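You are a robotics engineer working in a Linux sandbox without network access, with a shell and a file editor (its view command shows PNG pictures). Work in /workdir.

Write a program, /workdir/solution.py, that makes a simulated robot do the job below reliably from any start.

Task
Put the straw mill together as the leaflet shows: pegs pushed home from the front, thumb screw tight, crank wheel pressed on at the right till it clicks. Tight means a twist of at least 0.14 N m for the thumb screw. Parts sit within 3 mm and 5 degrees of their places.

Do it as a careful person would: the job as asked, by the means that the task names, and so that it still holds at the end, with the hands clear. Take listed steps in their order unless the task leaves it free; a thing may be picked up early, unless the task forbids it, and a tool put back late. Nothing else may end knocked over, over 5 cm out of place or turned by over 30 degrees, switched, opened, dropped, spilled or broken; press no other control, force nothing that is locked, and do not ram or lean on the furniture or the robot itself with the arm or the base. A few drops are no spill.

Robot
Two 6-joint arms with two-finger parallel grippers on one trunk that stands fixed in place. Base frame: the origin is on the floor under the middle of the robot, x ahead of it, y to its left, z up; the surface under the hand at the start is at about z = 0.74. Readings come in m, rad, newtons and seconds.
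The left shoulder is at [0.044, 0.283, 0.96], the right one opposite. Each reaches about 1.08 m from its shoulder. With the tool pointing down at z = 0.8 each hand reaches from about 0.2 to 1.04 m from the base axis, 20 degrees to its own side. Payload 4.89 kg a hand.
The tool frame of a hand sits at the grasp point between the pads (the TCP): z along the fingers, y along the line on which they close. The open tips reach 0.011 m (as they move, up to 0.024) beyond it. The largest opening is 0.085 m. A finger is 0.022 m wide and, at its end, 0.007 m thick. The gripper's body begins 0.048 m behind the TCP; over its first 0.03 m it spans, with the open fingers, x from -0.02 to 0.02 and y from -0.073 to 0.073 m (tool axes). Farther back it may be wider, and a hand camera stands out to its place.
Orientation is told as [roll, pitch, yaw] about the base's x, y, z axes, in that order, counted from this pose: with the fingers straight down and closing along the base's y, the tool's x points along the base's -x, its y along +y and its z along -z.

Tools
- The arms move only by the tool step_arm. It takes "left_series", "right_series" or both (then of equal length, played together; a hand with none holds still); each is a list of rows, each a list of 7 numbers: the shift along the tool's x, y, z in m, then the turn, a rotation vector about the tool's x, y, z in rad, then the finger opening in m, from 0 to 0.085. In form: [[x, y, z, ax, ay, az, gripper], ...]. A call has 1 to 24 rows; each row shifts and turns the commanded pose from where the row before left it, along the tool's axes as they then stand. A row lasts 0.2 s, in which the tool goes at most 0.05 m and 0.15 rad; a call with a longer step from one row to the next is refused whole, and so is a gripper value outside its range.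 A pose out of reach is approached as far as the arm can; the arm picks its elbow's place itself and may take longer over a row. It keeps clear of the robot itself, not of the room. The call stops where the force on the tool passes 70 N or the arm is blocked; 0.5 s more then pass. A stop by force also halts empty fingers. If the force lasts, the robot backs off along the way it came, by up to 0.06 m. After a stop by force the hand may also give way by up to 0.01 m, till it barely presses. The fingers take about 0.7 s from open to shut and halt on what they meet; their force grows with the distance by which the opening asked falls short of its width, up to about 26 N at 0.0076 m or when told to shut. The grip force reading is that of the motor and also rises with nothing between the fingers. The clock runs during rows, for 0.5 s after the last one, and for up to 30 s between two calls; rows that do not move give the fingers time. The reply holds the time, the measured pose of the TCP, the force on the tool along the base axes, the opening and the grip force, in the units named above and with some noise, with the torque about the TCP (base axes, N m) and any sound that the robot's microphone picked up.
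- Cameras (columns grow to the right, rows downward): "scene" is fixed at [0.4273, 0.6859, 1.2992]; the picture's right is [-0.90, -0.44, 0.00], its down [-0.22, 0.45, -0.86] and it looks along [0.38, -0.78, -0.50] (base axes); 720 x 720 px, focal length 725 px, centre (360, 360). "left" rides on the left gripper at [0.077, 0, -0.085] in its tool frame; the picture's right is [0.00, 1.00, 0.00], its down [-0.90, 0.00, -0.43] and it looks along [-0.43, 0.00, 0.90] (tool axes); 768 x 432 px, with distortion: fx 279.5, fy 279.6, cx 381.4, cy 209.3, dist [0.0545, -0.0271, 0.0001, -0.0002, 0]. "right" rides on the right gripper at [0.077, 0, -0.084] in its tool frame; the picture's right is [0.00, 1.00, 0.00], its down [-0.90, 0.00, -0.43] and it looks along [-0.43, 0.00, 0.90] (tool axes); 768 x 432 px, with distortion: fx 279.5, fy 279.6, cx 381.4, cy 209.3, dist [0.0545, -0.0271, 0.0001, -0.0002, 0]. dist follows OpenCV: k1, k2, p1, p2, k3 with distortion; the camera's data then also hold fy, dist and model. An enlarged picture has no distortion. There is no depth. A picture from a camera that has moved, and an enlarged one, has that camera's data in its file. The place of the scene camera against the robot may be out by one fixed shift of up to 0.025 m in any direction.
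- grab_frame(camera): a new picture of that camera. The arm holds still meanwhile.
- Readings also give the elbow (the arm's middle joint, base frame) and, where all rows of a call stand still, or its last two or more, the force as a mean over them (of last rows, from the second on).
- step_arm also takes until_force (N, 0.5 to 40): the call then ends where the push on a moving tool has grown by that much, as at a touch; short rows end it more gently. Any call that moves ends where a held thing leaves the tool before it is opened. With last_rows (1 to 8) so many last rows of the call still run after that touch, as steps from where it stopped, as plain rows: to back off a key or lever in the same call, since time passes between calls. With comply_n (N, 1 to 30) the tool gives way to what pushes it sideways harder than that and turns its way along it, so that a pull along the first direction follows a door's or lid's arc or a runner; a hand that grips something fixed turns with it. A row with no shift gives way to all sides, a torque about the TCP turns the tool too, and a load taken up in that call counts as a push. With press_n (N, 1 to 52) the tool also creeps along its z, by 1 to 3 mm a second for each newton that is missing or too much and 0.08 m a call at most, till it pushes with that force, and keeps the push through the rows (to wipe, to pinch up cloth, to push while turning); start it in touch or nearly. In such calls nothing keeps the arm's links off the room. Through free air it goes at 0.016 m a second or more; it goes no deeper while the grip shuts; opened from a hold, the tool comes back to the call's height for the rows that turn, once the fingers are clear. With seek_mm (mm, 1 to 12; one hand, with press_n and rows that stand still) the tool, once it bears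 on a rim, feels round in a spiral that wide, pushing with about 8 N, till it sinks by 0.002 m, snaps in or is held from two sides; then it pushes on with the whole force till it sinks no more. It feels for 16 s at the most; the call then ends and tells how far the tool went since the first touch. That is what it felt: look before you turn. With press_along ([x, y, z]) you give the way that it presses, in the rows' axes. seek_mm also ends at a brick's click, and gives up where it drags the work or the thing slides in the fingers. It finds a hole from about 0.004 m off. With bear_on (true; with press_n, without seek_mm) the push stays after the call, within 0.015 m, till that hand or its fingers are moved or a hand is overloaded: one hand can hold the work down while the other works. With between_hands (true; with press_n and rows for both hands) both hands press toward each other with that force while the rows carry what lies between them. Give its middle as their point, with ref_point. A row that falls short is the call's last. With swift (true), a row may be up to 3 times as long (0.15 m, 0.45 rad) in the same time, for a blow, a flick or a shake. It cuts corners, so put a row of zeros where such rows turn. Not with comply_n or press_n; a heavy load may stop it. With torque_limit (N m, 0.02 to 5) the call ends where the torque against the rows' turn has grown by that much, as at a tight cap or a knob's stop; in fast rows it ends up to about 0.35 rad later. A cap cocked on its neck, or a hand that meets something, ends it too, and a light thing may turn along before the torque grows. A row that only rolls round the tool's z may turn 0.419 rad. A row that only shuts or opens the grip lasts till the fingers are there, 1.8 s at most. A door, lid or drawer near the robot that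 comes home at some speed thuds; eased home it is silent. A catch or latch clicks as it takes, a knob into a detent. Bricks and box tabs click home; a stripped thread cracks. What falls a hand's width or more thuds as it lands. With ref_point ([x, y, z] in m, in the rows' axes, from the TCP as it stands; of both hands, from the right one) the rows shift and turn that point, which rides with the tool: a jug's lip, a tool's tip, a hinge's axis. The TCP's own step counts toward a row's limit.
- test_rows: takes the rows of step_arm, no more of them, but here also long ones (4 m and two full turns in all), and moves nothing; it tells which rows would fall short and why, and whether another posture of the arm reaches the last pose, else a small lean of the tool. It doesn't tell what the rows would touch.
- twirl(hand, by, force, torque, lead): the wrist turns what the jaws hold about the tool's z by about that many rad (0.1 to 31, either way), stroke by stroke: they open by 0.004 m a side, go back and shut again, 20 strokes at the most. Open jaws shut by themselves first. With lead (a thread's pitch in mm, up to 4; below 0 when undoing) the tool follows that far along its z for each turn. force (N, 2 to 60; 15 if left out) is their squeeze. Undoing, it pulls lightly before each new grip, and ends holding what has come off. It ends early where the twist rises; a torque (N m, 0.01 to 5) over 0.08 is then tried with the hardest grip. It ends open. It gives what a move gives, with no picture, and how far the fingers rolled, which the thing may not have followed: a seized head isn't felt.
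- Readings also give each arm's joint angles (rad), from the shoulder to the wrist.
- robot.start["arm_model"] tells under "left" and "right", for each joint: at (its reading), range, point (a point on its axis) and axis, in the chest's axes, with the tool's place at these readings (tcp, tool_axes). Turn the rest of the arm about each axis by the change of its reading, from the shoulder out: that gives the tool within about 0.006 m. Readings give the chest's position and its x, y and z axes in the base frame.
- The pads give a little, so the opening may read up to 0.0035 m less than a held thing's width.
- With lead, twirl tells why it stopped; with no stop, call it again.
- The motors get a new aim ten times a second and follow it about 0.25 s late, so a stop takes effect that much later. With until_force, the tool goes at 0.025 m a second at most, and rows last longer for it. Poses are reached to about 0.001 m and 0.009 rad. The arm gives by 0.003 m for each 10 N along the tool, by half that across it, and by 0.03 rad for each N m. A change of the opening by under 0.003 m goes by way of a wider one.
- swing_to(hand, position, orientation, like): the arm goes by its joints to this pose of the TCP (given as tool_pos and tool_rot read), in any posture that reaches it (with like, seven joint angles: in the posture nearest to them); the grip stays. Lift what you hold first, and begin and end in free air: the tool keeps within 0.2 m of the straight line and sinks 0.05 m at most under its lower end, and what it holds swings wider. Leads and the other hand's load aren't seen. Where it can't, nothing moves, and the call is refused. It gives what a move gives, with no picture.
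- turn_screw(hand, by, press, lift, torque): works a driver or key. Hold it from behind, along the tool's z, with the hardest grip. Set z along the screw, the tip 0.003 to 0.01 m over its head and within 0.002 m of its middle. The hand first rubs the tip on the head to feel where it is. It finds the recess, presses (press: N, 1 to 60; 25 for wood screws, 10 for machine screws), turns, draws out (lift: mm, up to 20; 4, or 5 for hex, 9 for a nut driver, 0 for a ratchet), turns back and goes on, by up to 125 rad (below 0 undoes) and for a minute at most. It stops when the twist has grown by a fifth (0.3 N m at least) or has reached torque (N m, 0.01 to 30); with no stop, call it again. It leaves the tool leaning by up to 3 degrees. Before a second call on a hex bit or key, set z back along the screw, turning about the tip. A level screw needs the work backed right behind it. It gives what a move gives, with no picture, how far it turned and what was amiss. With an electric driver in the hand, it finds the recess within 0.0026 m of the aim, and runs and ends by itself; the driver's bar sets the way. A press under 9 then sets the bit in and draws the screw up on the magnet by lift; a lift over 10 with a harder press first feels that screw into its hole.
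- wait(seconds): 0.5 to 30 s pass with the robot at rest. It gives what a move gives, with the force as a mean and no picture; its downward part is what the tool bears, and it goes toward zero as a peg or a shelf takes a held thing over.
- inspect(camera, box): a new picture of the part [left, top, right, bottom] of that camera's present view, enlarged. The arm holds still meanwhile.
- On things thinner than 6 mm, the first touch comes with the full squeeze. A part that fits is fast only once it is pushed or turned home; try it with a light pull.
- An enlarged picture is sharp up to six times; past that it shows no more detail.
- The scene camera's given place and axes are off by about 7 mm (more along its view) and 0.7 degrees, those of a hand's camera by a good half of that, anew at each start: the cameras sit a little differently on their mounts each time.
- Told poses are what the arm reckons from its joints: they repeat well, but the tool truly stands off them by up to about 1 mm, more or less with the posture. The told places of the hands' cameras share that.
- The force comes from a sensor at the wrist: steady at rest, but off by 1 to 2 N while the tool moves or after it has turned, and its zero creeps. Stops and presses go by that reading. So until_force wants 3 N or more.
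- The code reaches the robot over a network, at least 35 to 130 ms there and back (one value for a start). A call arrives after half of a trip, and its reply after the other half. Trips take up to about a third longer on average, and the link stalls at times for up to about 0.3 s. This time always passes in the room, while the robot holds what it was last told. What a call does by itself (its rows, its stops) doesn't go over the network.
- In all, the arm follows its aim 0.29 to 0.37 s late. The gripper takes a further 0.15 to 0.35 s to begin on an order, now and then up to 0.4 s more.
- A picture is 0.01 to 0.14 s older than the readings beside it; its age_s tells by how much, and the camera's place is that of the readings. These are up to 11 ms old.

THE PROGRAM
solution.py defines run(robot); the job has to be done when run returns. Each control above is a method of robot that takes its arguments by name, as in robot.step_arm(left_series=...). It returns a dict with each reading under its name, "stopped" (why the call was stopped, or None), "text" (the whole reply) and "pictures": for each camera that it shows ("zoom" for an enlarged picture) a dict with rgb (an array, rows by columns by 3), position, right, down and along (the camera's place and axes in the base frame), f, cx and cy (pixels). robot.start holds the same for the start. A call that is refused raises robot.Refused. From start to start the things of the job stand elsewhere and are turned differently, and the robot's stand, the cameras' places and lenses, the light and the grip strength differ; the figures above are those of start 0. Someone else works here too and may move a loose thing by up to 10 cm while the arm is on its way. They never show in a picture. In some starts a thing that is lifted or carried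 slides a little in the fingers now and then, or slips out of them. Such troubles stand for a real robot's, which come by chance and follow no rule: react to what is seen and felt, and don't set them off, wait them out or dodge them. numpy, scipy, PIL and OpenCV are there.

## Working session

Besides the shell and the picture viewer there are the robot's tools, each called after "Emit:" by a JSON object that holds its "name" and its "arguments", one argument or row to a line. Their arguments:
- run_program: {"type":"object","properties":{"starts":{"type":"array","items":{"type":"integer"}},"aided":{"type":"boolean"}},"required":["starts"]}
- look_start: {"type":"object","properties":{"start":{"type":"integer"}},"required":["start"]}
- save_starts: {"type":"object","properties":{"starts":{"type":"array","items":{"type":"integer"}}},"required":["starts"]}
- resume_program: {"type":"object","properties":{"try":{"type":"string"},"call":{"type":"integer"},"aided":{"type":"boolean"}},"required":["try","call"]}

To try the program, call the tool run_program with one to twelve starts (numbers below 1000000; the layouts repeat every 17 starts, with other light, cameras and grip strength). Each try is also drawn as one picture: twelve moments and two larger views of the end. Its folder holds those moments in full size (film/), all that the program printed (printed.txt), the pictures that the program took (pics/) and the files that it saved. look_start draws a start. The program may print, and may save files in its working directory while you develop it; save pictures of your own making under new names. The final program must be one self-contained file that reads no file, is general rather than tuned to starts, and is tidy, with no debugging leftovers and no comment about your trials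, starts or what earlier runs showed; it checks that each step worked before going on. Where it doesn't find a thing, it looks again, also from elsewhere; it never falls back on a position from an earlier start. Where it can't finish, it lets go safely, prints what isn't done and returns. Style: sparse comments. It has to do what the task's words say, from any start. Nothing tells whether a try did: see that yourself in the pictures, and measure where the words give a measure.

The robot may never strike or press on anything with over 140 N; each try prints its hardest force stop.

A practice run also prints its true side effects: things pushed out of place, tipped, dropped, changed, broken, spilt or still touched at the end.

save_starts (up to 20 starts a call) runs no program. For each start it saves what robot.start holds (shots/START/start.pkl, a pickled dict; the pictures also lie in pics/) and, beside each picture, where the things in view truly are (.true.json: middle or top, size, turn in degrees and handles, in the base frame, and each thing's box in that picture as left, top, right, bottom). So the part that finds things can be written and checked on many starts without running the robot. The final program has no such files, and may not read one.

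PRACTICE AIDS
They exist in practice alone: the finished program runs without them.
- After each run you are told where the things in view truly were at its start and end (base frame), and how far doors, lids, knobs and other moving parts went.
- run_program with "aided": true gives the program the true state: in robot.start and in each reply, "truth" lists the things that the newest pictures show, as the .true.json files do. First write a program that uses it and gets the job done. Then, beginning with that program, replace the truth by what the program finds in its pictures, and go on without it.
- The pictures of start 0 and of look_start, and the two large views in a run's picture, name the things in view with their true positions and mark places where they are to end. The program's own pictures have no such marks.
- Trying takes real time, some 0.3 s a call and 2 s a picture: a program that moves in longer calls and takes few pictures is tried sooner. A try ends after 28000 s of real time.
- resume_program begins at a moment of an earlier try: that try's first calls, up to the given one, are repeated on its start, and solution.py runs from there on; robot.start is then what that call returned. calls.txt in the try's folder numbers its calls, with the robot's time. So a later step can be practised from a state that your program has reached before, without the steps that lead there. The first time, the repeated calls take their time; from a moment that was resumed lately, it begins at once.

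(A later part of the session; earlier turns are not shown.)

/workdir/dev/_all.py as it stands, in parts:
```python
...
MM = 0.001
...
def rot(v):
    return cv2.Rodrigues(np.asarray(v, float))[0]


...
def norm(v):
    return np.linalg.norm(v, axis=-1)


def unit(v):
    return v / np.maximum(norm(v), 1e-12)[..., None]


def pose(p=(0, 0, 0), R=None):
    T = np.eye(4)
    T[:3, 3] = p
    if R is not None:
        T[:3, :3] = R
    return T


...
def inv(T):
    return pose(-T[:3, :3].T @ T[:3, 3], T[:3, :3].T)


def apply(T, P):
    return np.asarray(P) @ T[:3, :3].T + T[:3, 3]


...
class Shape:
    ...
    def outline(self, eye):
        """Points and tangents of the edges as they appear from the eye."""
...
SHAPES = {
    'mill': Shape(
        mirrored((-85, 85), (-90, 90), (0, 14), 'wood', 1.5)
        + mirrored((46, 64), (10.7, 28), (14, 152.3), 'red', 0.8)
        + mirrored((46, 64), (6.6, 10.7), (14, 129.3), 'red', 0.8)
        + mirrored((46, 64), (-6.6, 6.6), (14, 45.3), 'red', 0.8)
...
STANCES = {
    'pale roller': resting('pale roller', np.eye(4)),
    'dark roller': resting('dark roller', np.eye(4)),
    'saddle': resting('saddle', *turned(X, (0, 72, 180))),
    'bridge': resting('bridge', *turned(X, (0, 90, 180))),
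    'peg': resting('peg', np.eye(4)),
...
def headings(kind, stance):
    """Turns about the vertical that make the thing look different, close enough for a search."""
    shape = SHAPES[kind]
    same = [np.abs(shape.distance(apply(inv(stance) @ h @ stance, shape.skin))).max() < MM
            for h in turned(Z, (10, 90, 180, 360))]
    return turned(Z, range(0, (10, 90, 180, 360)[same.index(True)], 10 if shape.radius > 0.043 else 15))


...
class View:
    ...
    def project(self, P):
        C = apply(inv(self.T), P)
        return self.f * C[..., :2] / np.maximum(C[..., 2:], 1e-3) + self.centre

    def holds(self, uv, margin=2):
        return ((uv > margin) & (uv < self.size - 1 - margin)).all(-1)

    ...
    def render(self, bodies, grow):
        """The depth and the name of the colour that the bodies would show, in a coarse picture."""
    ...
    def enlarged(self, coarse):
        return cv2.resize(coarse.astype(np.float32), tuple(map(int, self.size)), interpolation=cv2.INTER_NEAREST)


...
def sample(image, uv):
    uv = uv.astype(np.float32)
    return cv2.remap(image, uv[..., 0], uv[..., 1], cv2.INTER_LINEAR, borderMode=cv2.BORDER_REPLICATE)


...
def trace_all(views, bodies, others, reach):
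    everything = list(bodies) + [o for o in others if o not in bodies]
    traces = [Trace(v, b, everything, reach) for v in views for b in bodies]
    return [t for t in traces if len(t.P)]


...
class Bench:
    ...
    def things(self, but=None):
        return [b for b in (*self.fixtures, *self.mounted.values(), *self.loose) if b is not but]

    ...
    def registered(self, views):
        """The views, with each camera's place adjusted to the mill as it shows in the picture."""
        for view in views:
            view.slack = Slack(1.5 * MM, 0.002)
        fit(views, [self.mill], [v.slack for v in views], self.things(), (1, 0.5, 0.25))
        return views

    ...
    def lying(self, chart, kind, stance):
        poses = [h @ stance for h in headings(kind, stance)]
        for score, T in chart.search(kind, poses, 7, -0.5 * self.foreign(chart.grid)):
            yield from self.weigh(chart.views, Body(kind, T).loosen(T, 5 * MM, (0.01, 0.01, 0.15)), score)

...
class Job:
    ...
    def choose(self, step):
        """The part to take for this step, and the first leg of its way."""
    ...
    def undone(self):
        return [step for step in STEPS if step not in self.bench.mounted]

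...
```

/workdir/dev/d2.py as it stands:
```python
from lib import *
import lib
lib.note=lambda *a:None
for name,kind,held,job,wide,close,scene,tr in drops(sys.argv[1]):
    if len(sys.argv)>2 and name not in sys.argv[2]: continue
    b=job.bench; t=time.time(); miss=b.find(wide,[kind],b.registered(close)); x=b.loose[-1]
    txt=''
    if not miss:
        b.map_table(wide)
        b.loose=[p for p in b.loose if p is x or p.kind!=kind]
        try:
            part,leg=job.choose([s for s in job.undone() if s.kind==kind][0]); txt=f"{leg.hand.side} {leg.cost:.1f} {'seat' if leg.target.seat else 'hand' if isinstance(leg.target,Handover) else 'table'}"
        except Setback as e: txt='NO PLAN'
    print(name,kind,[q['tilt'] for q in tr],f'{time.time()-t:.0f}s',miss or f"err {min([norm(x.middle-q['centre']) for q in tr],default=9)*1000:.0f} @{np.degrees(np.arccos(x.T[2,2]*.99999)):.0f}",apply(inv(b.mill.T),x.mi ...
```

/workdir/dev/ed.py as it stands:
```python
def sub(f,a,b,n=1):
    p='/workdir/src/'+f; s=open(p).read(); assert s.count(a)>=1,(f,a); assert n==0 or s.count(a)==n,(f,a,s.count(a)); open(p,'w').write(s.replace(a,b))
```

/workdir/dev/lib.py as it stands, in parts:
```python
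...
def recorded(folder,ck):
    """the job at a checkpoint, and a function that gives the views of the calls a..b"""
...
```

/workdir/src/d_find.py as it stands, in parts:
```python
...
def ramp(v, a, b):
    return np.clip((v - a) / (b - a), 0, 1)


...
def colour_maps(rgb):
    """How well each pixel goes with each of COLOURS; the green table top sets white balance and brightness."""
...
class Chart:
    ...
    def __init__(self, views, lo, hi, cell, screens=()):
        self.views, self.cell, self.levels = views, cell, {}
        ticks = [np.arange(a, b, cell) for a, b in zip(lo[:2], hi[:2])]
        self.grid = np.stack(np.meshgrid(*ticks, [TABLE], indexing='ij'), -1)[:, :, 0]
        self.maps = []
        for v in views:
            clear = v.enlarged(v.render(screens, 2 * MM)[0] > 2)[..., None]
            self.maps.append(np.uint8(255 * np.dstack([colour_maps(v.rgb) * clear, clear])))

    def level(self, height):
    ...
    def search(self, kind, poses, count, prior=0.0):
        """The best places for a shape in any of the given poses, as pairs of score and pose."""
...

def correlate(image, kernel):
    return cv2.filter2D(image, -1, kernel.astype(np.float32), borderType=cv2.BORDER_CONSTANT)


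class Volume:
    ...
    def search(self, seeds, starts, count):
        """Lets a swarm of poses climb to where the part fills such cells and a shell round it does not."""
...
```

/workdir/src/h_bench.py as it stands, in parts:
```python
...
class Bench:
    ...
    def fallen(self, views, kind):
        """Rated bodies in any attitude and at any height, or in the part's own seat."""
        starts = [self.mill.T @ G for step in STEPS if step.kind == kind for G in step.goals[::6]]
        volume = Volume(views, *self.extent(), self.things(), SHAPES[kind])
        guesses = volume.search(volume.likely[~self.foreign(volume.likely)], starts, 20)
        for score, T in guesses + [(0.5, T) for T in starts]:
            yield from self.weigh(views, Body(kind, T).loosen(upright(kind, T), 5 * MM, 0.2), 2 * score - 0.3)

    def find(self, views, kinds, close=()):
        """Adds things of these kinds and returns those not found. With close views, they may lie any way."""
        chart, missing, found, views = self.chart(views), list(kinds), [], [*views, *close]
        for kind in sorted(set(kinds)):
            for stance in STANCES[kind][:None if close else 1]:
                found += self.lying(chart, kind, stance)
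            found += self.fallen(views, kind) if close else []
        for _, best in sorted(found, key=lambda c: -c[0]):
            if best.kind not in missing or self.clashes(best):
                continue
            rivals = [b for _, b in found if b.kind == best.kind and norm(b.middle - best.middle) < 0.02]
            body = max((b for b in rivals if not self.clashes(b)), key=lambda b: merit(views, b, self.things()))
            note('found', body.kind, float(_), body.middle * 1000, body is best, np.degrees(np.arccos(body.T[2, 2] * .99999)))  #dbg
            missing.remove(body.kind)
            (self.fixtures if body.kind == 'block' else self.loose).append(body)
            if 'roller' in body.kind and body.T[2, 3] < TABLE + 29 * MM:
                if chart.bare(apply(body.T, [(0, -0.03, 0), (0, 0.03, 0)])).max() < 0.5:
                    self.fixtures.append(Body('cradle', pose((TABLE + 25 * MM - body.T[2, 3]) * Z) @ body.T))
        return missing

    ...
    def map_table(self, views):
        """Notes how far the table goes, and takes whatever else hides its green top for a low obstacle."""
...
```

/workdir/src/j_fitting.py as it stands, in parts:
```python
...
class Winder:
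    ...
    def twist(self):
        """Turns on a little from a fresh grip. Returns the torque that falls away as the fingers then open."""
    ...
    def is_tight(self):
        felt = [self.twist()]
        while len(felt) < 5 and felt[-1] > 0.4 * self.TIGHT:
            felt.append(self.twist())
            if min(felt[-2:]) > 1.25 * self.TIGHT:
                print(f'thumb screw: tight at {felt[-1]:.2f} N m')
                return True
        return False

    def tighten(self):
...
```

View /workdir/views/a.png

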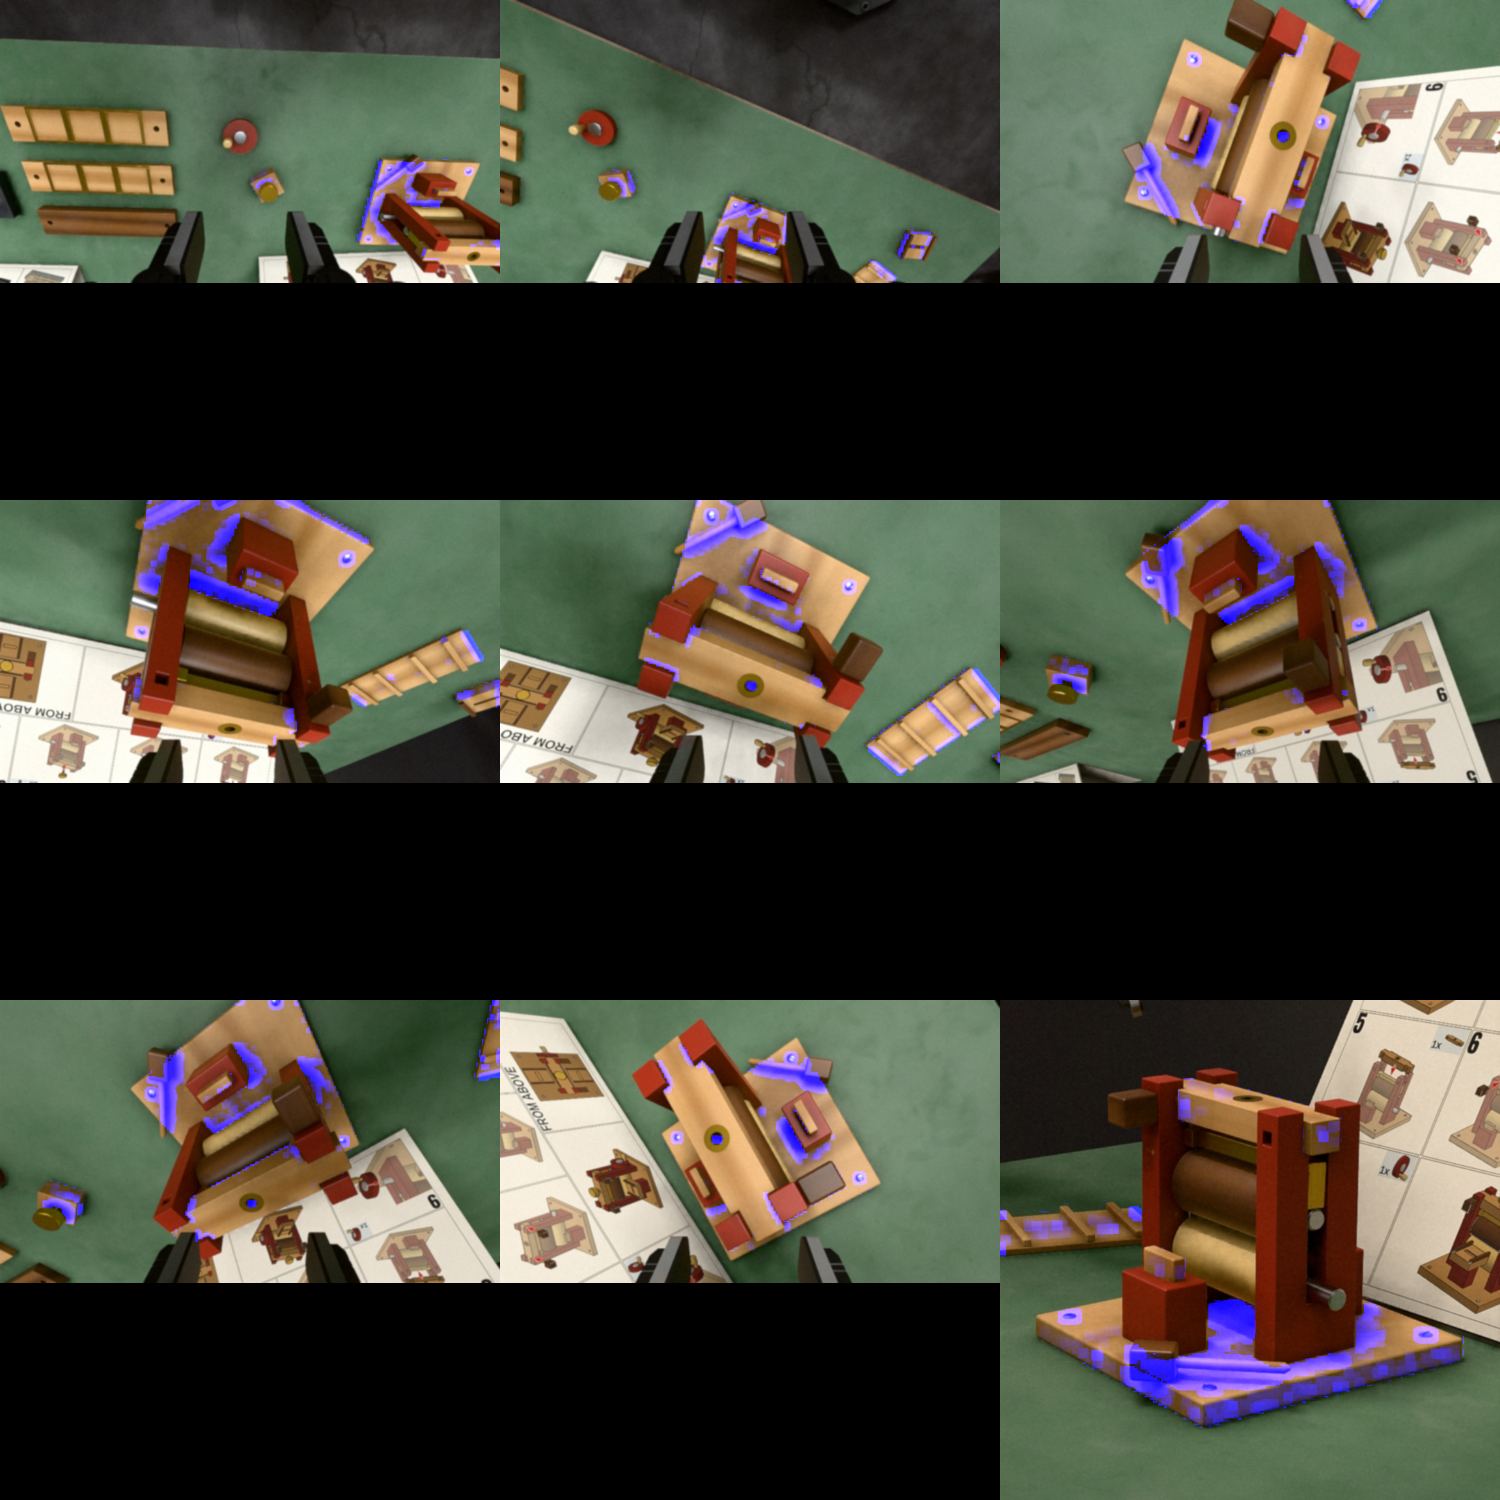

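```bash
cd /workdir/dev && export OMP_NUM_THREADS=1; cp ../src_bak_1320/d_find.py ../src/d_find.py; python - <<'E'
from ed import sub
sub('d_find.py',"""        self.maps = []
        for v in views:
            clear = v.enlarged(v.render(screens, 2 * MM)[0] > 2)[..., None]
            self.maps.append(np.uint8(255 * np.dstack([colour_maps(v.rgb) * clear, clear])))
""","""        self.maps = [self.read(view, screens) for view in views]

    def read(self, view, screens):
        clear = view.enlarged(view.render(screens, 2 * MM)[0] > 2)[..., None]
        return np.uint8(255 * np.dstack([colour_maps(view.rgb) * clear, clear]))
""")
sub('d_find.py',"""def correlate(image, kernel):""",'''class EdgeChart(Chart):
    """Wood on wood shows only by its outline: a chart of the level edges that no known thing accounts for."""

    def read(self, view, screens):
        gain = 1 / (norm(view.rgb) + 60)
        for trace in trace_all([view], screens, [], MM):
            for uv, scale in zip(trace.uv.round().astype(int).tolist(), trace.scale):
                cv2.circle(gain, uv, int(2 * MM * scale) + 1, 0, -1)
        slopes = [g * gain[..., None] for g in np.gradient(view.rgb, axis=(1, 0))]
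        return *slopes, view.enlarged(view.render(screens, 0.0)[0])

    def edges(self, height, heading):
        key = round(height / (2 * MM)), round(heading * 18 / np.pi) % 18
        if key not in self.levels:
            P, total, count = self.grid + height * Z, 0, 2
            for view, (du, dv, depth) in zip(self.views, self.maps):
                uv = view.project(P)
                along = unit(view.project(P + rot(heading * Z)[:, 0] * MM) - uv)
                across = norm(sample(du, uv) * along[..., 1:] - sample(dv, uv) * along[..., :1])
                lengthwise = norm(sample(du, uv) * along[..., :1] + sample(dv, uv) * along[..., 1:])
                visible = view.holds(uv) & (apply(inv(view.T), P)[..., 2] < sample(depth, uv))
                total += visible * ndimage.maximum_filter(ramp(across - 2 * lengthwise, 0.01, 0.04), 3)
                count += visible
            self.levels[key] = total / count
        return self.levels[key]

    def score(self, shape, T):
        P, D, _ = shape.outline(apply(inv(T), 9 * Z))
        return np.mean([np.roll(self.edges(p[2], np.arctan2(d[1], d[0])), np.int_(np.round(-p[:2] / self.cell)), (0, 1))
                        for p, d in zip(apply(T, P), D @ T[:3, :3].T) if abs(d[2]) < 0.5], 0)


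def correlate(image, kernel):''')
E
cat > d8.py <<'E'
from lib import *
job,V=recorded('036_start70',341); b=job.bench
for off in (0,37):
  views=V(343+off,358+off); close=V(360+off,377+off); b.registered(close); allv=[*views,*close]
  t0=time.time(); M=b.mill.T[:3,3]
  ch=EdgeChart(close,M-.13,M+.13,1.5*MM,b.things()); print(time.time()-t0)
  for kind in ('peg','guide'):
    for st in STANCES[kind]:
      st=pose(14*MM*Z)@st
      for s,T in ch.search(kind,[h@st for h in headings(kind,st)],4): print(kind,round(s,2),apply(T,SHAPES[kind].middle)*1000,T[:3,1])
      print([(s,x.middle*1000) for s,x in b.lying(ch,kind,st)],time.time()-t0)
E
python d8.py
```

```text
2.911632537841797
peg 0.63 [ 772.84 -140.56  763.  ] [ 0.77 -0.64  0.  ]
peg 0.39 [ 955.55 -154.49  763.  ] [-0. -1.  0.]
peg 0.39 [949.42 -87.27 763.  ] [-0.17  0.98  0.  ]
peg 0.38 [940.42 -13.77 763.  ] [-0.17  0.98  0.  ]
[(1.052739128155154, array([ 772.85, -141.03,  762.33]))] 17.354524850845337
guide 0.25 [ 766.55 -163.49  764.5 ] [-0.71  0.71  0.  ]
guide 0.22 [ 751.55 -142.49  764.5 ] [-0.71  0.71  0.  ]
guide 0.22 [913.55 -22.49 764.5 ] [0. 1. 0.]
guide 0.21 [ 720.05 -121.49  764.5 ] [-0.26 -0.97  0.  ]
[] 25.79827308654785
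guide 0.43 [ 940.55 -118.49  784.  ] [ 0. -0.  1.]
guide 0.37 [946.55 -97.49 784.  ] [-0.  0.  1.]
guide 0.34 [ 760.62 -131.92  784.  ] [0. 0. 1.]
guide 0.34 [ 949.19 -138.28  784.  ] [-0. -0.  1.]
[] 35.12689471244812
guide 0.2 [ 765.05 -164.99  764.5 ] [ 0.71 -0.71  0.  ]
guide 0.2 [967.55 -22.49 764.5 ] [ 0. -1.  0.]
guide 0.19 [ 750.05 -143.99  764.5 ] [ 0.71 -0.71  0.  ]
guide 0.18 [711.05 -82.49 764.5 ] [ 0. -1.  0.]
[] 39.78977131843567
guide 0.42 [ 948.05 -113.99  781.  ] [-0. -1.  0.]
guide 0.39 [928.55 -28.49 781.  ] [-0. -1.  0.]
guide 0.36 [ 772.47 -138.07  781.  ] [-0.71  0.71  0.  ]
guide 0.35 [933.05 -88.49 781.  ] [-0. -1.  0.]
[] 49.83981156349182
2.497123956680298
peg 0.63 [ 772.84 -140.56  763.  ] [ 0.77 -0.64  0.  ]
peg 0.4 [949.42 -87.27 763.  ] [-0.17  0.98  0.  ]
peg 0.39 [ 955.55 -154.49  763.  ] [-0. -1.  0.]
peg 0.38 [ 790.84 -158.56  763.  ] [ 0.77 -0.64  0.  ]
[(1.0582970072027988, array([ 772.84, -140.97,  762.29]))] 18.96019220352173
guide 0.25 [ 766.55 -163.49  764.5 ] [-0.71  0.71  0.  ]
guide 0.22 [ 751.55 -142.49  764.5 ] [-0.71  0.71  0.  ]
guide 0.22 [913.55 -22.49 764.5 ] [0. 1. 0.]
guide 0.22 [ 720.05 -121.49  764.5 ] [-0.26 -0.97  0.  ]
[] 26.903311491012573
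guide 0.43 [ 940.55 -118.49  784.  ] [ 0. -0.  1.]
guide 0.37 [946.55 -97.49 784.  ] [-0.  0.  1.]
guide 0.34 [940.55 -11.99 784.  ] [ 0. -0.  1.]
guide 0.34 [ 760.62 -131.92  784.  ] [0. 0. 1.]
[] 34.431363582611084
guide 0.21 [ 765.05 -164.99  764.5 ] [ 0.71 -0.71  0.  ]
guide 0.2 [967.55 -22.49 764.5 ] [ 0. -1.  0.]
guide 0.19 [ 745.55 -148.49  764.5 ] [0.71 0.71 0.  ]
guide 0.18 [ 936.05 -116.99  764.5 ] [ 1. -0.  0.]
[] 38.52694249153137
guide 0.42 [ 949.55 -110.99  781.  ] [-0. -1.  0.]
guide 0.38 [928.55 -22.49 781.  ] [-0. -1.  0.]
guide 0.36 [ 772.47 -138.07  781.  ] [-0.71  0.71  0.  ]
guide 0.36 [ 960.05 -134.99  781.  ] [0. 1. 0.]
[] 48.71213436126709
```

```bash
cd /workdir/dev && export OMP_NUM_THREADS=1; grep -n "self.fallen" -B8 -A3 ../src/h_bench.py; python - <<'E'
from ed import sub
sub('h_bench.py',"""            found += self.fallen(views, kind) if close else []
""","""            found += [*self.fallen(views, kind), *self.on_base(close, kind)] if close else []
""")
sub('h_bench.py',"""    def find(self, views, kinds, close=()):""","""    def on_base(self, views, kind):
        if kind in ('peg', 'guide'):
            chart = EdgeChart(views, self.mill.middle - 0.13, self.mill.middle + 0.13, 1.5 * MM, self.things())
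            for stance in STANCES[kind]:
                yield from self.lying(chart, kind, pose(14 * MM * Z) @ stance)

    def find(self, views, kinds, close=()):""")
s=open('/workdir/src/d_find.py').read()
a=s.index('    def edges(self, height, heading):'); b=s.index('def correlate')
s=s[:a]+'''    def edges(self, height, direction):
        """For each place, how well the views bear out an edge at this height and in this direction."""
        key = round(height / (2 * MM)), round(np.degrees(np.arctan2(direction[1], direction[0])) / 10) % 18
        if key not in self.levels:
            P, total, count = self.grid + height * Z, 0, 2
            for view, maps in zip(self.views, self.maps):
                uv = view.project(P)
                u, v = np.split(unit(view.project(P + direction * MM) - uv), 2, -1)
                du, dv, depth = (sample(m, uv) for m in maps)
                strength = ramp(norm(du * v - dv * u) - 2 * norm(du * u + dv * v), 0.01, 0.04)
                visible = view.holds(uv) & (apply(inv(view.T), P)[..., 2] < depth)
                total, count = total + visible * ndimage.maximum_filter(strength, 3), count + visible
            self.levels[key] = np.float32(total / count)
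        return self.levels[key]

    def score(self, shape, T):
        P, D, _ = shape.outline(apply(inv(T), 9 * Z))
        level = [(p, d) for p, d in zip(apply(T, P), D @ T[:3, :3].T) if abs(d[2]) < 0.5]
        total = sum(np.roll(self.edges(p[2], d), np.round(-p[:2] / self.cell).astype(int), (0, 1)) for p, d in level)
        return 2 * total / len(level) - 0.7


'''+s[b:]
open('/workdir/src/d_find.py','w').write(s)
E
cat > d8.py <<'E'
from lib import *
for off in (0,37,74):
  job,V=recorded('036_start70',341); b=job.bench
  views=V(342+off,359+off); close=V(360+off,377+off); b.registered(close); t0=time.time()
  print(len(views),len(close),b.find(views,['peg'],close),time.time()-t0); b.map_table(views)
  job.choose(job.undone()[0])
E
(python d8.py > /tmp/a.txt 2>&1; python d2.py '022_start4*' 40a,40b,42a,46c >> /tmp/a.txt 2>&1) & python d2.py '022_start3*' 37a,37b,39c; wait; cat /tmp/a.txt
```

```text
218-            yield from self.weigh(views, Body(kind, T).loosen(upright(kind, T), 5 * MM, 0.2), 2 * score - 0.3)
219-
220-    def find(self, views, kinds, close=()):
221-        """Adds things of these kinds and returns those not found. With close views, they may lie any way."""
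222-        chart, missing, found, views = self.chart(views), list(kinds), [], [*views, *close]
223-        for kind in sorted(set(kinds)):
224-            for stance in STANCES[kind][:None if close else 1]:
225-                found += self.lying(chart, kind, stance)
226:            found += self.fallen(views, kind) if close else []
227-        for _, best in sorted(found, key=lambda c: -c[0]):
228-            if best.kind not in missing or self.clashes(best):
229-                continue
37a peg [90] 46s err 1 @90 [  59. -116.   42.] free right 4.7 hand
37b peg [90, 90] 44s err 1 @0 [ -17. -137.   10.] rest right 0.5 seat
39c peg [13] 41s err 2 @13 [-50. -89.  17.] free right 0.7 seat
found peg 1.0282567808871725 [ 772.85 -141.03  762.33] True 0.2731291362489379
8 9 [] 42.38758563995361
plan right peg right 4.140222549438477 seat 0.0 [ -0.   -27.93  21.78] 18.000000000000004 0.0
found peg 1.0343076134810176 [ 772.84 -140.97  762.29] True 0.5434552161755623
8 9 [] 39.434314012527466
plan right peg right 4.085090160369873 seat 0.0 [ -0.   -27.24  19.9 ] 18.000000000000004 0.0
found peg 1.0294785500137422 [ 772.86 -140.99  762.28] True 0.5284104017850657
8 9 [] 38.50498557090759
plan right peg right 4.089485168457031 seat 0.0 [ -0.   -27.24  19.9 ] 18.000000000000004 0.0
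40a guide [0] 69s err 1 @0 [-65. 176.  11.] rest NO PLAN
40b guide [180, 0] 65s err 1 @180 [  -7. -203.   11.] rest right 5.1 hand
42a guide [0] 53s ['guide'] [321. -82.  20.] rest 
46c peg [90] 41s err 1 @10 [-58. -89.  16.] free left 0.8 seat
```

```bash
cd /workdir && cat mk.sh src/probe5.py && ./mk.sh probe5 runs/036_start70/ck341.pkl && tail -c 300 solution.py; sed -n 338,344p runs/036_start70/calls.txt | cut -c1-150
```

```text
#!/bin/bash
# mk.sh main [checkpoint.pkl]
cd /workdir; cat src/[a-m]_*.py src/y_dev.py > solution.py
[ -n "$2" ] && python -c "import base64,zlib,sys;print('BLOB =',base64.b64encode(zlib.compress(open('$2','rb').read())))" >> solution.py || echo "BLOB = None" >> solution.py
cat src/$1.py >> solution.py; python -c "import solution"

def run(robot):
    job = restore(robot, BLOB) if BLOB else Job(robot)
    try:
        if not BLOB:
            job.bench.survey()
        elif job.extra.get('troubled'):
            job.free_hands()
            job.bench.search([s.kind for s in job.undone()])
        job.assemble()
    except Setback as e:
        note('GIVEN UP', e); print(e)
    finally:
        checkpoint(job)
        pickle.dump((robot.start, PICS, SNAPS), open('survey.pkl', 'wb'))
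    job.stand_back()
    note('END', [s.name for s in job.undone()], time.process_time())
b.undone()])
        job.assemble()
    except Setback as e:
        note('GIVEN UP', e); print(e)
    finally:
        checkpoint(job)
        pickle.dump((robot.start, PICS, SNAPS), open('survey.pkl', 'wb'))
    job.stand_back()
    note('END', [s.name for s in job.undone()], time.process_time())
338 774.3 s step_arm
339 776.6 s step_arm
340 778.5 s step_arm
341 780.4 s step_arm
342 784.3 s step_arm
343 784.4 s inspect
344 786.8 s step_arm
```

Emit:
{"name": "resume_program", "arguments": {
  "try": "036_start70",
  "call": 341
}}

```text
start 70: the program ran to its end; ended at 1444 s after 284 calls; force stops 0; side effects: none; picture: runs/037_start70/film.png
truly, at the start (base frame, m): long pale roller middle [0.824, 0.19, 0.765], turned 78.0 degrees; short dark roller middle [0.904, 0.175, 0.765], turned 68.0 degrees; brass saddle middle [0.69, 0.048, 0.753], turned 2.0 degrees; beech bridge middle [0.681, -0.484, 0.749], turned 179.0 degrees; locking peg middle [0.879, -0.239, 0.749], turned 84.0 degrees; straw guide middle [0.713, 0.222, 0.75], turned -73.0 degrees; locking peg middle [0.697, -0.301, 0.749], turned -63.0 degrees; straw guide middle [0.854, 0.34, 0.75], turned -15.0 degrees; thumb screw middle [0.804, -0.36, 0.766], turned -150.0 degrees; crank wheel middle [0.718, -0.41, 0.76], turned -75.0 degrees; screw block middle [0.804, -0.36, 0.752], turned -60.0 degrees
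truly, at the end (base frame, m): long pale roller middle [0.84, -0.088, 0.792], turned 0.0 degrees; short dark roller middle [0.839, -0.079, 0.832], turned 0.0 degrees; brass saddle middle [0.84, -0.08, 0.85], turned 90.0 degrees; beech bridge middle [0.84, -0.08, 0.878], turned -90.0 degrees; locking peg middle [0.83, -0.026, 0.878], turned -90.0 degrees; straw guide middle [0.896, -0.08, 0.804], turned -90.0 degrees; locking peg middle [0.83, -0.135, 0.878], turned 90.0 degrees; straw guide middle [0.784, -0.08, 0.804], turned 90.0 degrees; thumb screw middle [0.84, -0.08, 0.886], turned 130.0 degrees; crank wheel middle [0.84, -0.168, 0.792], turned 1.0 degrees
thumb screw: tight at 0.80 N m
```

```bash
cd /workdir && for f in runs/0[23]*/log.txt; do t=$(grep -E "twist|examine screw" $f | awk '{ if ($2=="twist") printf "%s ", $3; else printf "| " }'); [ -n "$t" ] && echo -n "$(echo $f | cut -c6-8):$t; "; done; echo; grep -il "crack" runs/*/replies.txt | head; grep -E "stroke|twist" runs/037_start70/log.txt | tail -5; grep -n "twist" -A3 runs/037_start70/log.txt | tail -4
```

```text
020:0.24 0.26 | | | | ; 020:0.04 0.03 0.04 0.02 0.03 0.03 0.02 0.02 0.02 0.04 0.05 0.02 0.03 0.03 0.03 0.03 0.01 0.03 0.02 0.04 0.24 0.38 | | | | ; 020:0.59 0.60 | | | ; 020:0.35 0.33 | | ; 020:0.25 0.66 | | | ; 020:0.04 0.01 -0.02 0.04 0.03 0.04 -0.00 0.01 0.05 0.00 0.05 0.06 0.01 0.06 0.04 0.01 0.01 0.10 0.24 0.41 | | | | ; 022:0.26 0.31 | ; 022:0.25 0.62 | ; 023:0.36 0.36 | | ; 023:0.25 0.60 | | | ; 023:0.03 0.02 0.02 0.01 0.04 0.33 0.30 | | ; 023:0.02 0.02 0.37 0.44 | ; 023:0.49 0.47 | | | ; 023:0.27 0.37 | | ; 023:0.04 0.24 0.29 | | | ; 023:0.57 0.57 | | | ; 024:0.04 0.03 0.48 0.49 | | | ; 024:0.24 0.57 | | | ; 024:0.02 0.03 0.27 0.43 | | | ; 024:0.50 0.49 | ; 024:0.36 0.36 | | |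 ; 024:0.03 0.01 0.05 0.02 0.02 0.04 0.03 0.04 0.04 0.03 0.04 0.01 0.00 0.05 0.05 0.02 0.02 0.13 0.24 0.39 | | | ; 024:0.01 0.36 0.47 | | | ; 024:0.19 0.38 | | | ; 025:0.25 0.39 | ; 025:0.24 0.46 | | | ; 025:| -0.01 0.03 0.02 0.04 -0.00 0.02 0.32 0.33 | | | ; 025:0.15 0.22 0.21 | | | ; 025:0.10 0.08 0.14 0.05 0.04 0.02 0.01 0.05 -0.05 0.28 0.31 | | | ; 026:0.05 0.24 0.38 | | | ; 026:0.25 0.30 | | | ; 026:0.24 0.55 | | | ; 026:0.04 0.01 0.03 0.03 0.03 0.05 0.01 0.01 0.05 0.03 0.07 0.01 0.29 0.26 | | | ; 026:0.26 0.26 | | | ; 026:| 0.34 0.33 | | ; 026:0.42 0.45 | | | ; 026:0.03 0.50 0.61 | | | ; 027:0.21 0.29 | | ; 027:0.24 0.46 | | | ; 027:0.53 0.54 | | ; 027:0.30 0.35 | | ; 027:-0.00 0.02 0.03 0.01 0.42 0.33 | | | ; 027:0.18 0.58 | | | ; 027:0.23 0.23 | | | ; 028:0.02 0.03 0.04 -0.02 0.02 0.02 0.00 0.00 -0.01 0.01 0.02 0.03 0.05 0.02 0.04 0.00 0.05 -0.02 0.01 0.03 0.07 0.02 0.01 0.05 0.18 0.37 | | | ; 029:0.03 0.03 0.27 0.56 | | | ; 029:0.03 0.23 0.47 | | | ; 029:0.40 0.51 | | | ; 029:0.06 0.05 0.03 0.04 0.34 0.31 | | | ; 029:0.02 0.03 0.00 0.02 0.36 0.36 | | ; 029:0.23 0.69 | | ; 029:0.26 0.60 | | | ; 029:0.42 0.44 | | | ; 030:-0.01 0.42 0.40 | | ; 030:0.56 0.56 | | ; 030:0.26 0.46 | | | ; 030:0.41 0.40 | | | ; 030:0.27 0.48 | | | ; 030:0.39 0.38 | | | ; 030:0.23 0.42 | | ; 030:0.05 0.03 0.05 0.02 0.05 0.00 0.05 0.05 0.04 0.04 0.02 0.04 -0.02 0.02 -0.02 0.04 0.04 0.02 0.02 0.31 0.31 | | | ; 031:0.04 0.24 0.46 | | | ; 031:0.43 0.47 | | | | ; 031:0.03 0.04 0.03 0.02 0.04 0.05 -0.00 0.04 0.03 0.04 0.02 0.01 0.02 0.05 -0.00 0.02 -0.01 0.17 0.61 0.59 | | | ; 031:| 0.00 0.06 -0.01 -0.00 0.03 0.57 0.65 | ; 032:0.06 -0.00 0.09 0.05 0.32 0.47 | | | ; 032:| | 0.09 0.04 0.04 0.02 0.04 0.03 0.07 0.09 0.05 0.07 0.04 0.04 0.02 -0.00 0.04 0.01 0.04 -0.01 0.06 0.01 0.02 0.05 0.04 0.00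 0.05 0.04 0.03 0.05 0.03 0.04 0.03 0.02 0.10 0.02 0.05 -0.00 0.01 0.05 0.02 0.17 0.23 0.36 | | | ; 032:0.28 0.60 | | | ; 032:0.39 0.40 | | | ; 033:0.02 0.02 0.01 0.01 0.06 0.03 0.26 0.47 | | | ; 034:0.02 0.20 0.52 | | | ; 036:0.02 0.19 0.39 | | ; 036:0.02 0.04 0.02 0.03 0.01 0.02 0.04 0.21 0.47 | | ; 036:| 0.32 0.37 | | | ; 036:0.04 0.25 0.46 | ; 036:0.49 0.50 | | ; 036:0.23 0.29 | ; 037:0.24 0.80 | | | ; 
[447]   stroke 5.65 True 31.20 [-1.   0.7 11.5] [ -5. -12.   7.]
[453]   stroke 6.72 True 31.20 [-1.   0.6 11.6] [ -5. -11.   6.]
[459]   stroke 7.44 False 31.70 [-1.7 -0.3  4.5] [  4. -10. -10.]
[464]   twist 0.24 [ 0.  -0.1 -0.2]
[469]   twist 0.80 [-0.1 -0.1 -0.3]
38:[469]   twist 0.80 [-0.1 -0.1 -0.3]
39-[474]   examine screw 0.94 324 [ -0.2   0.2 124.4] [ 0.1 -0.1 -0. ]
40-[474] plan back guide right 4.90 seat 0.00 [ 0.   2.3 32.9] 54.00 0.00
41-[477]   refit guide (0.93 347) level [-0.6 -1.1 -0.2  0.   0.5 -0.2]
```

```bash
cd /workdir && ./mk.sh probe5 runs/036_start68/ck537.pkl
```

```text
(no output)
```

Emit:
{"name": "resume_program", "arguments": {
  "try": "036_start68",
  "call": 537
}}

```text
start 68: the program ran to its end; ended at 1551 s after 96 calls; force stops 0; side effects: none; picture: runs/038_start68/film.png
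truly, at the start (base frame, m): long pale roller middle [0.915, 0.178, 0.765], turned 81.0 degrees; short dark roller middle [0.995, 0.167, 0.765], turned 71.0 degrees; brass saddle middle [0.795, 0.348, 0.753], turned 6.0 degrees; beech bridge middle [0.97, -0.178, 0.749], turned -105.0 degrees; locking peg middle [0.748, -0.169, 0.749], turned -120.0 degrees; straw guide middle [0.673, 0.018, 0.75], turned 63.0 degrees; locking peg middle [0.748, -0.262, 0.749], turned -79.0 degrees; straw guide middle [0.708, 0.216, 0.75], turned 54.0 degrees; thumb screw middle [0.854, -0.309, 0.762], turned 88.0 degrees; crank wheel middle [0.745, -0.356, 0.76], turned 71.0 degrees
truly, at the end (base frame, m): long pale roller middle [0.84, -0.038, 0.792], turned 0.0 degrees; short dark roller middle [0.841, -0.03, 0.832], turned 0.0 degrees; brass saddle middle [0.84, -0.03, 0.85], turned 90.0 degrees; beech bridge middle [0.84, -0.03, 0.878], turned -90.0 degrees; locking peg middle [0.83, -0.085, 0.878], turned -90.0 degrees; straw guide middle [0.784, -0.031, 0.804], turned 90.0 degrees; locking peg middle [0.83, 0.025, 0.878], turned -90.0 degrees; straw guide middle [0.896, -0.03, 0.804], turned 90.0 degrees; thumb screw middle [0.84, -0.03, 0.886], turned 33.0 degrees; crank wheel middle [0.84, -0.118, 0.792], turned 5.0 degrees; beaded caul middle [0.71, -0.605, 0.747], turned -90.0 degrees
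```

```bash
cd /workdir/dev && grep -n "def is_tight" -A10 ../src/j_fitting.py && python - <<'E'
from ed import sub
sub('j_fitting.py',"""        felt = [self.twist()]
        while len(felt) < 5 and felt[-1] > 0.4 * self.TIGHT:
            felt.append(self.twist())
            if min(felt[-2:]) > 1.25 * self.TIGHT:
                print(f'thumb screw: tight at {felt[-1]:.2f} N m')
                return True
        return False
""","""        \"\"\"A reading near the limit counts only if the next one bears it out.\"\"\"
        felt = 0.0
        for _ in range(5):
            before, felt = felt, self.twist()
            if felt > 2 * self.TIGHT or min(before, felt) > 1.25 * self.TIGHT:
                print(f'thumb screw: tight at {felt:.2f} N m')
                return True
            if felt < 0.4 * self.TIGHT:
                break
        return False
""")
E
cd .. && ./mkfinal.sh && cp solution.py final_039.py && grep -n "#" solution.py | grep -v "# -----"; grep -n "open(\|pickle\|note(\|truth" solution.py
```

```text
158:    def is_tight(self):
159-        felt = [self.twist()]
160-        while len(felt) < 5 and felt[-1] > 0.4 * self.TIGHT:
161-            felt.append(self.twist())
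162-            if min(felt[-2:]) > 1.25 * self.TIGHT:
163-                print(f'thumb screw: tight at {felt[-1]:.2f} N m')
164-                return True
165-        return False
166-
167-    def tighten(self):
168-        limit = 0.1
once: ['run']
attr never read: set()
contours {'eye', 'pitch'}
long: []
  2225  13719 110183 solution.py
230:# The mill's axes: x to its right, y to its back, z up from the table.
297:# How each thing can lie, the usual way first.
1162:# The frames in which the fingers close along y, the width, the height of the spot gripped,
1163:# its shifts along x, the tool's leans about y, and how far the tips go past the spot.
```

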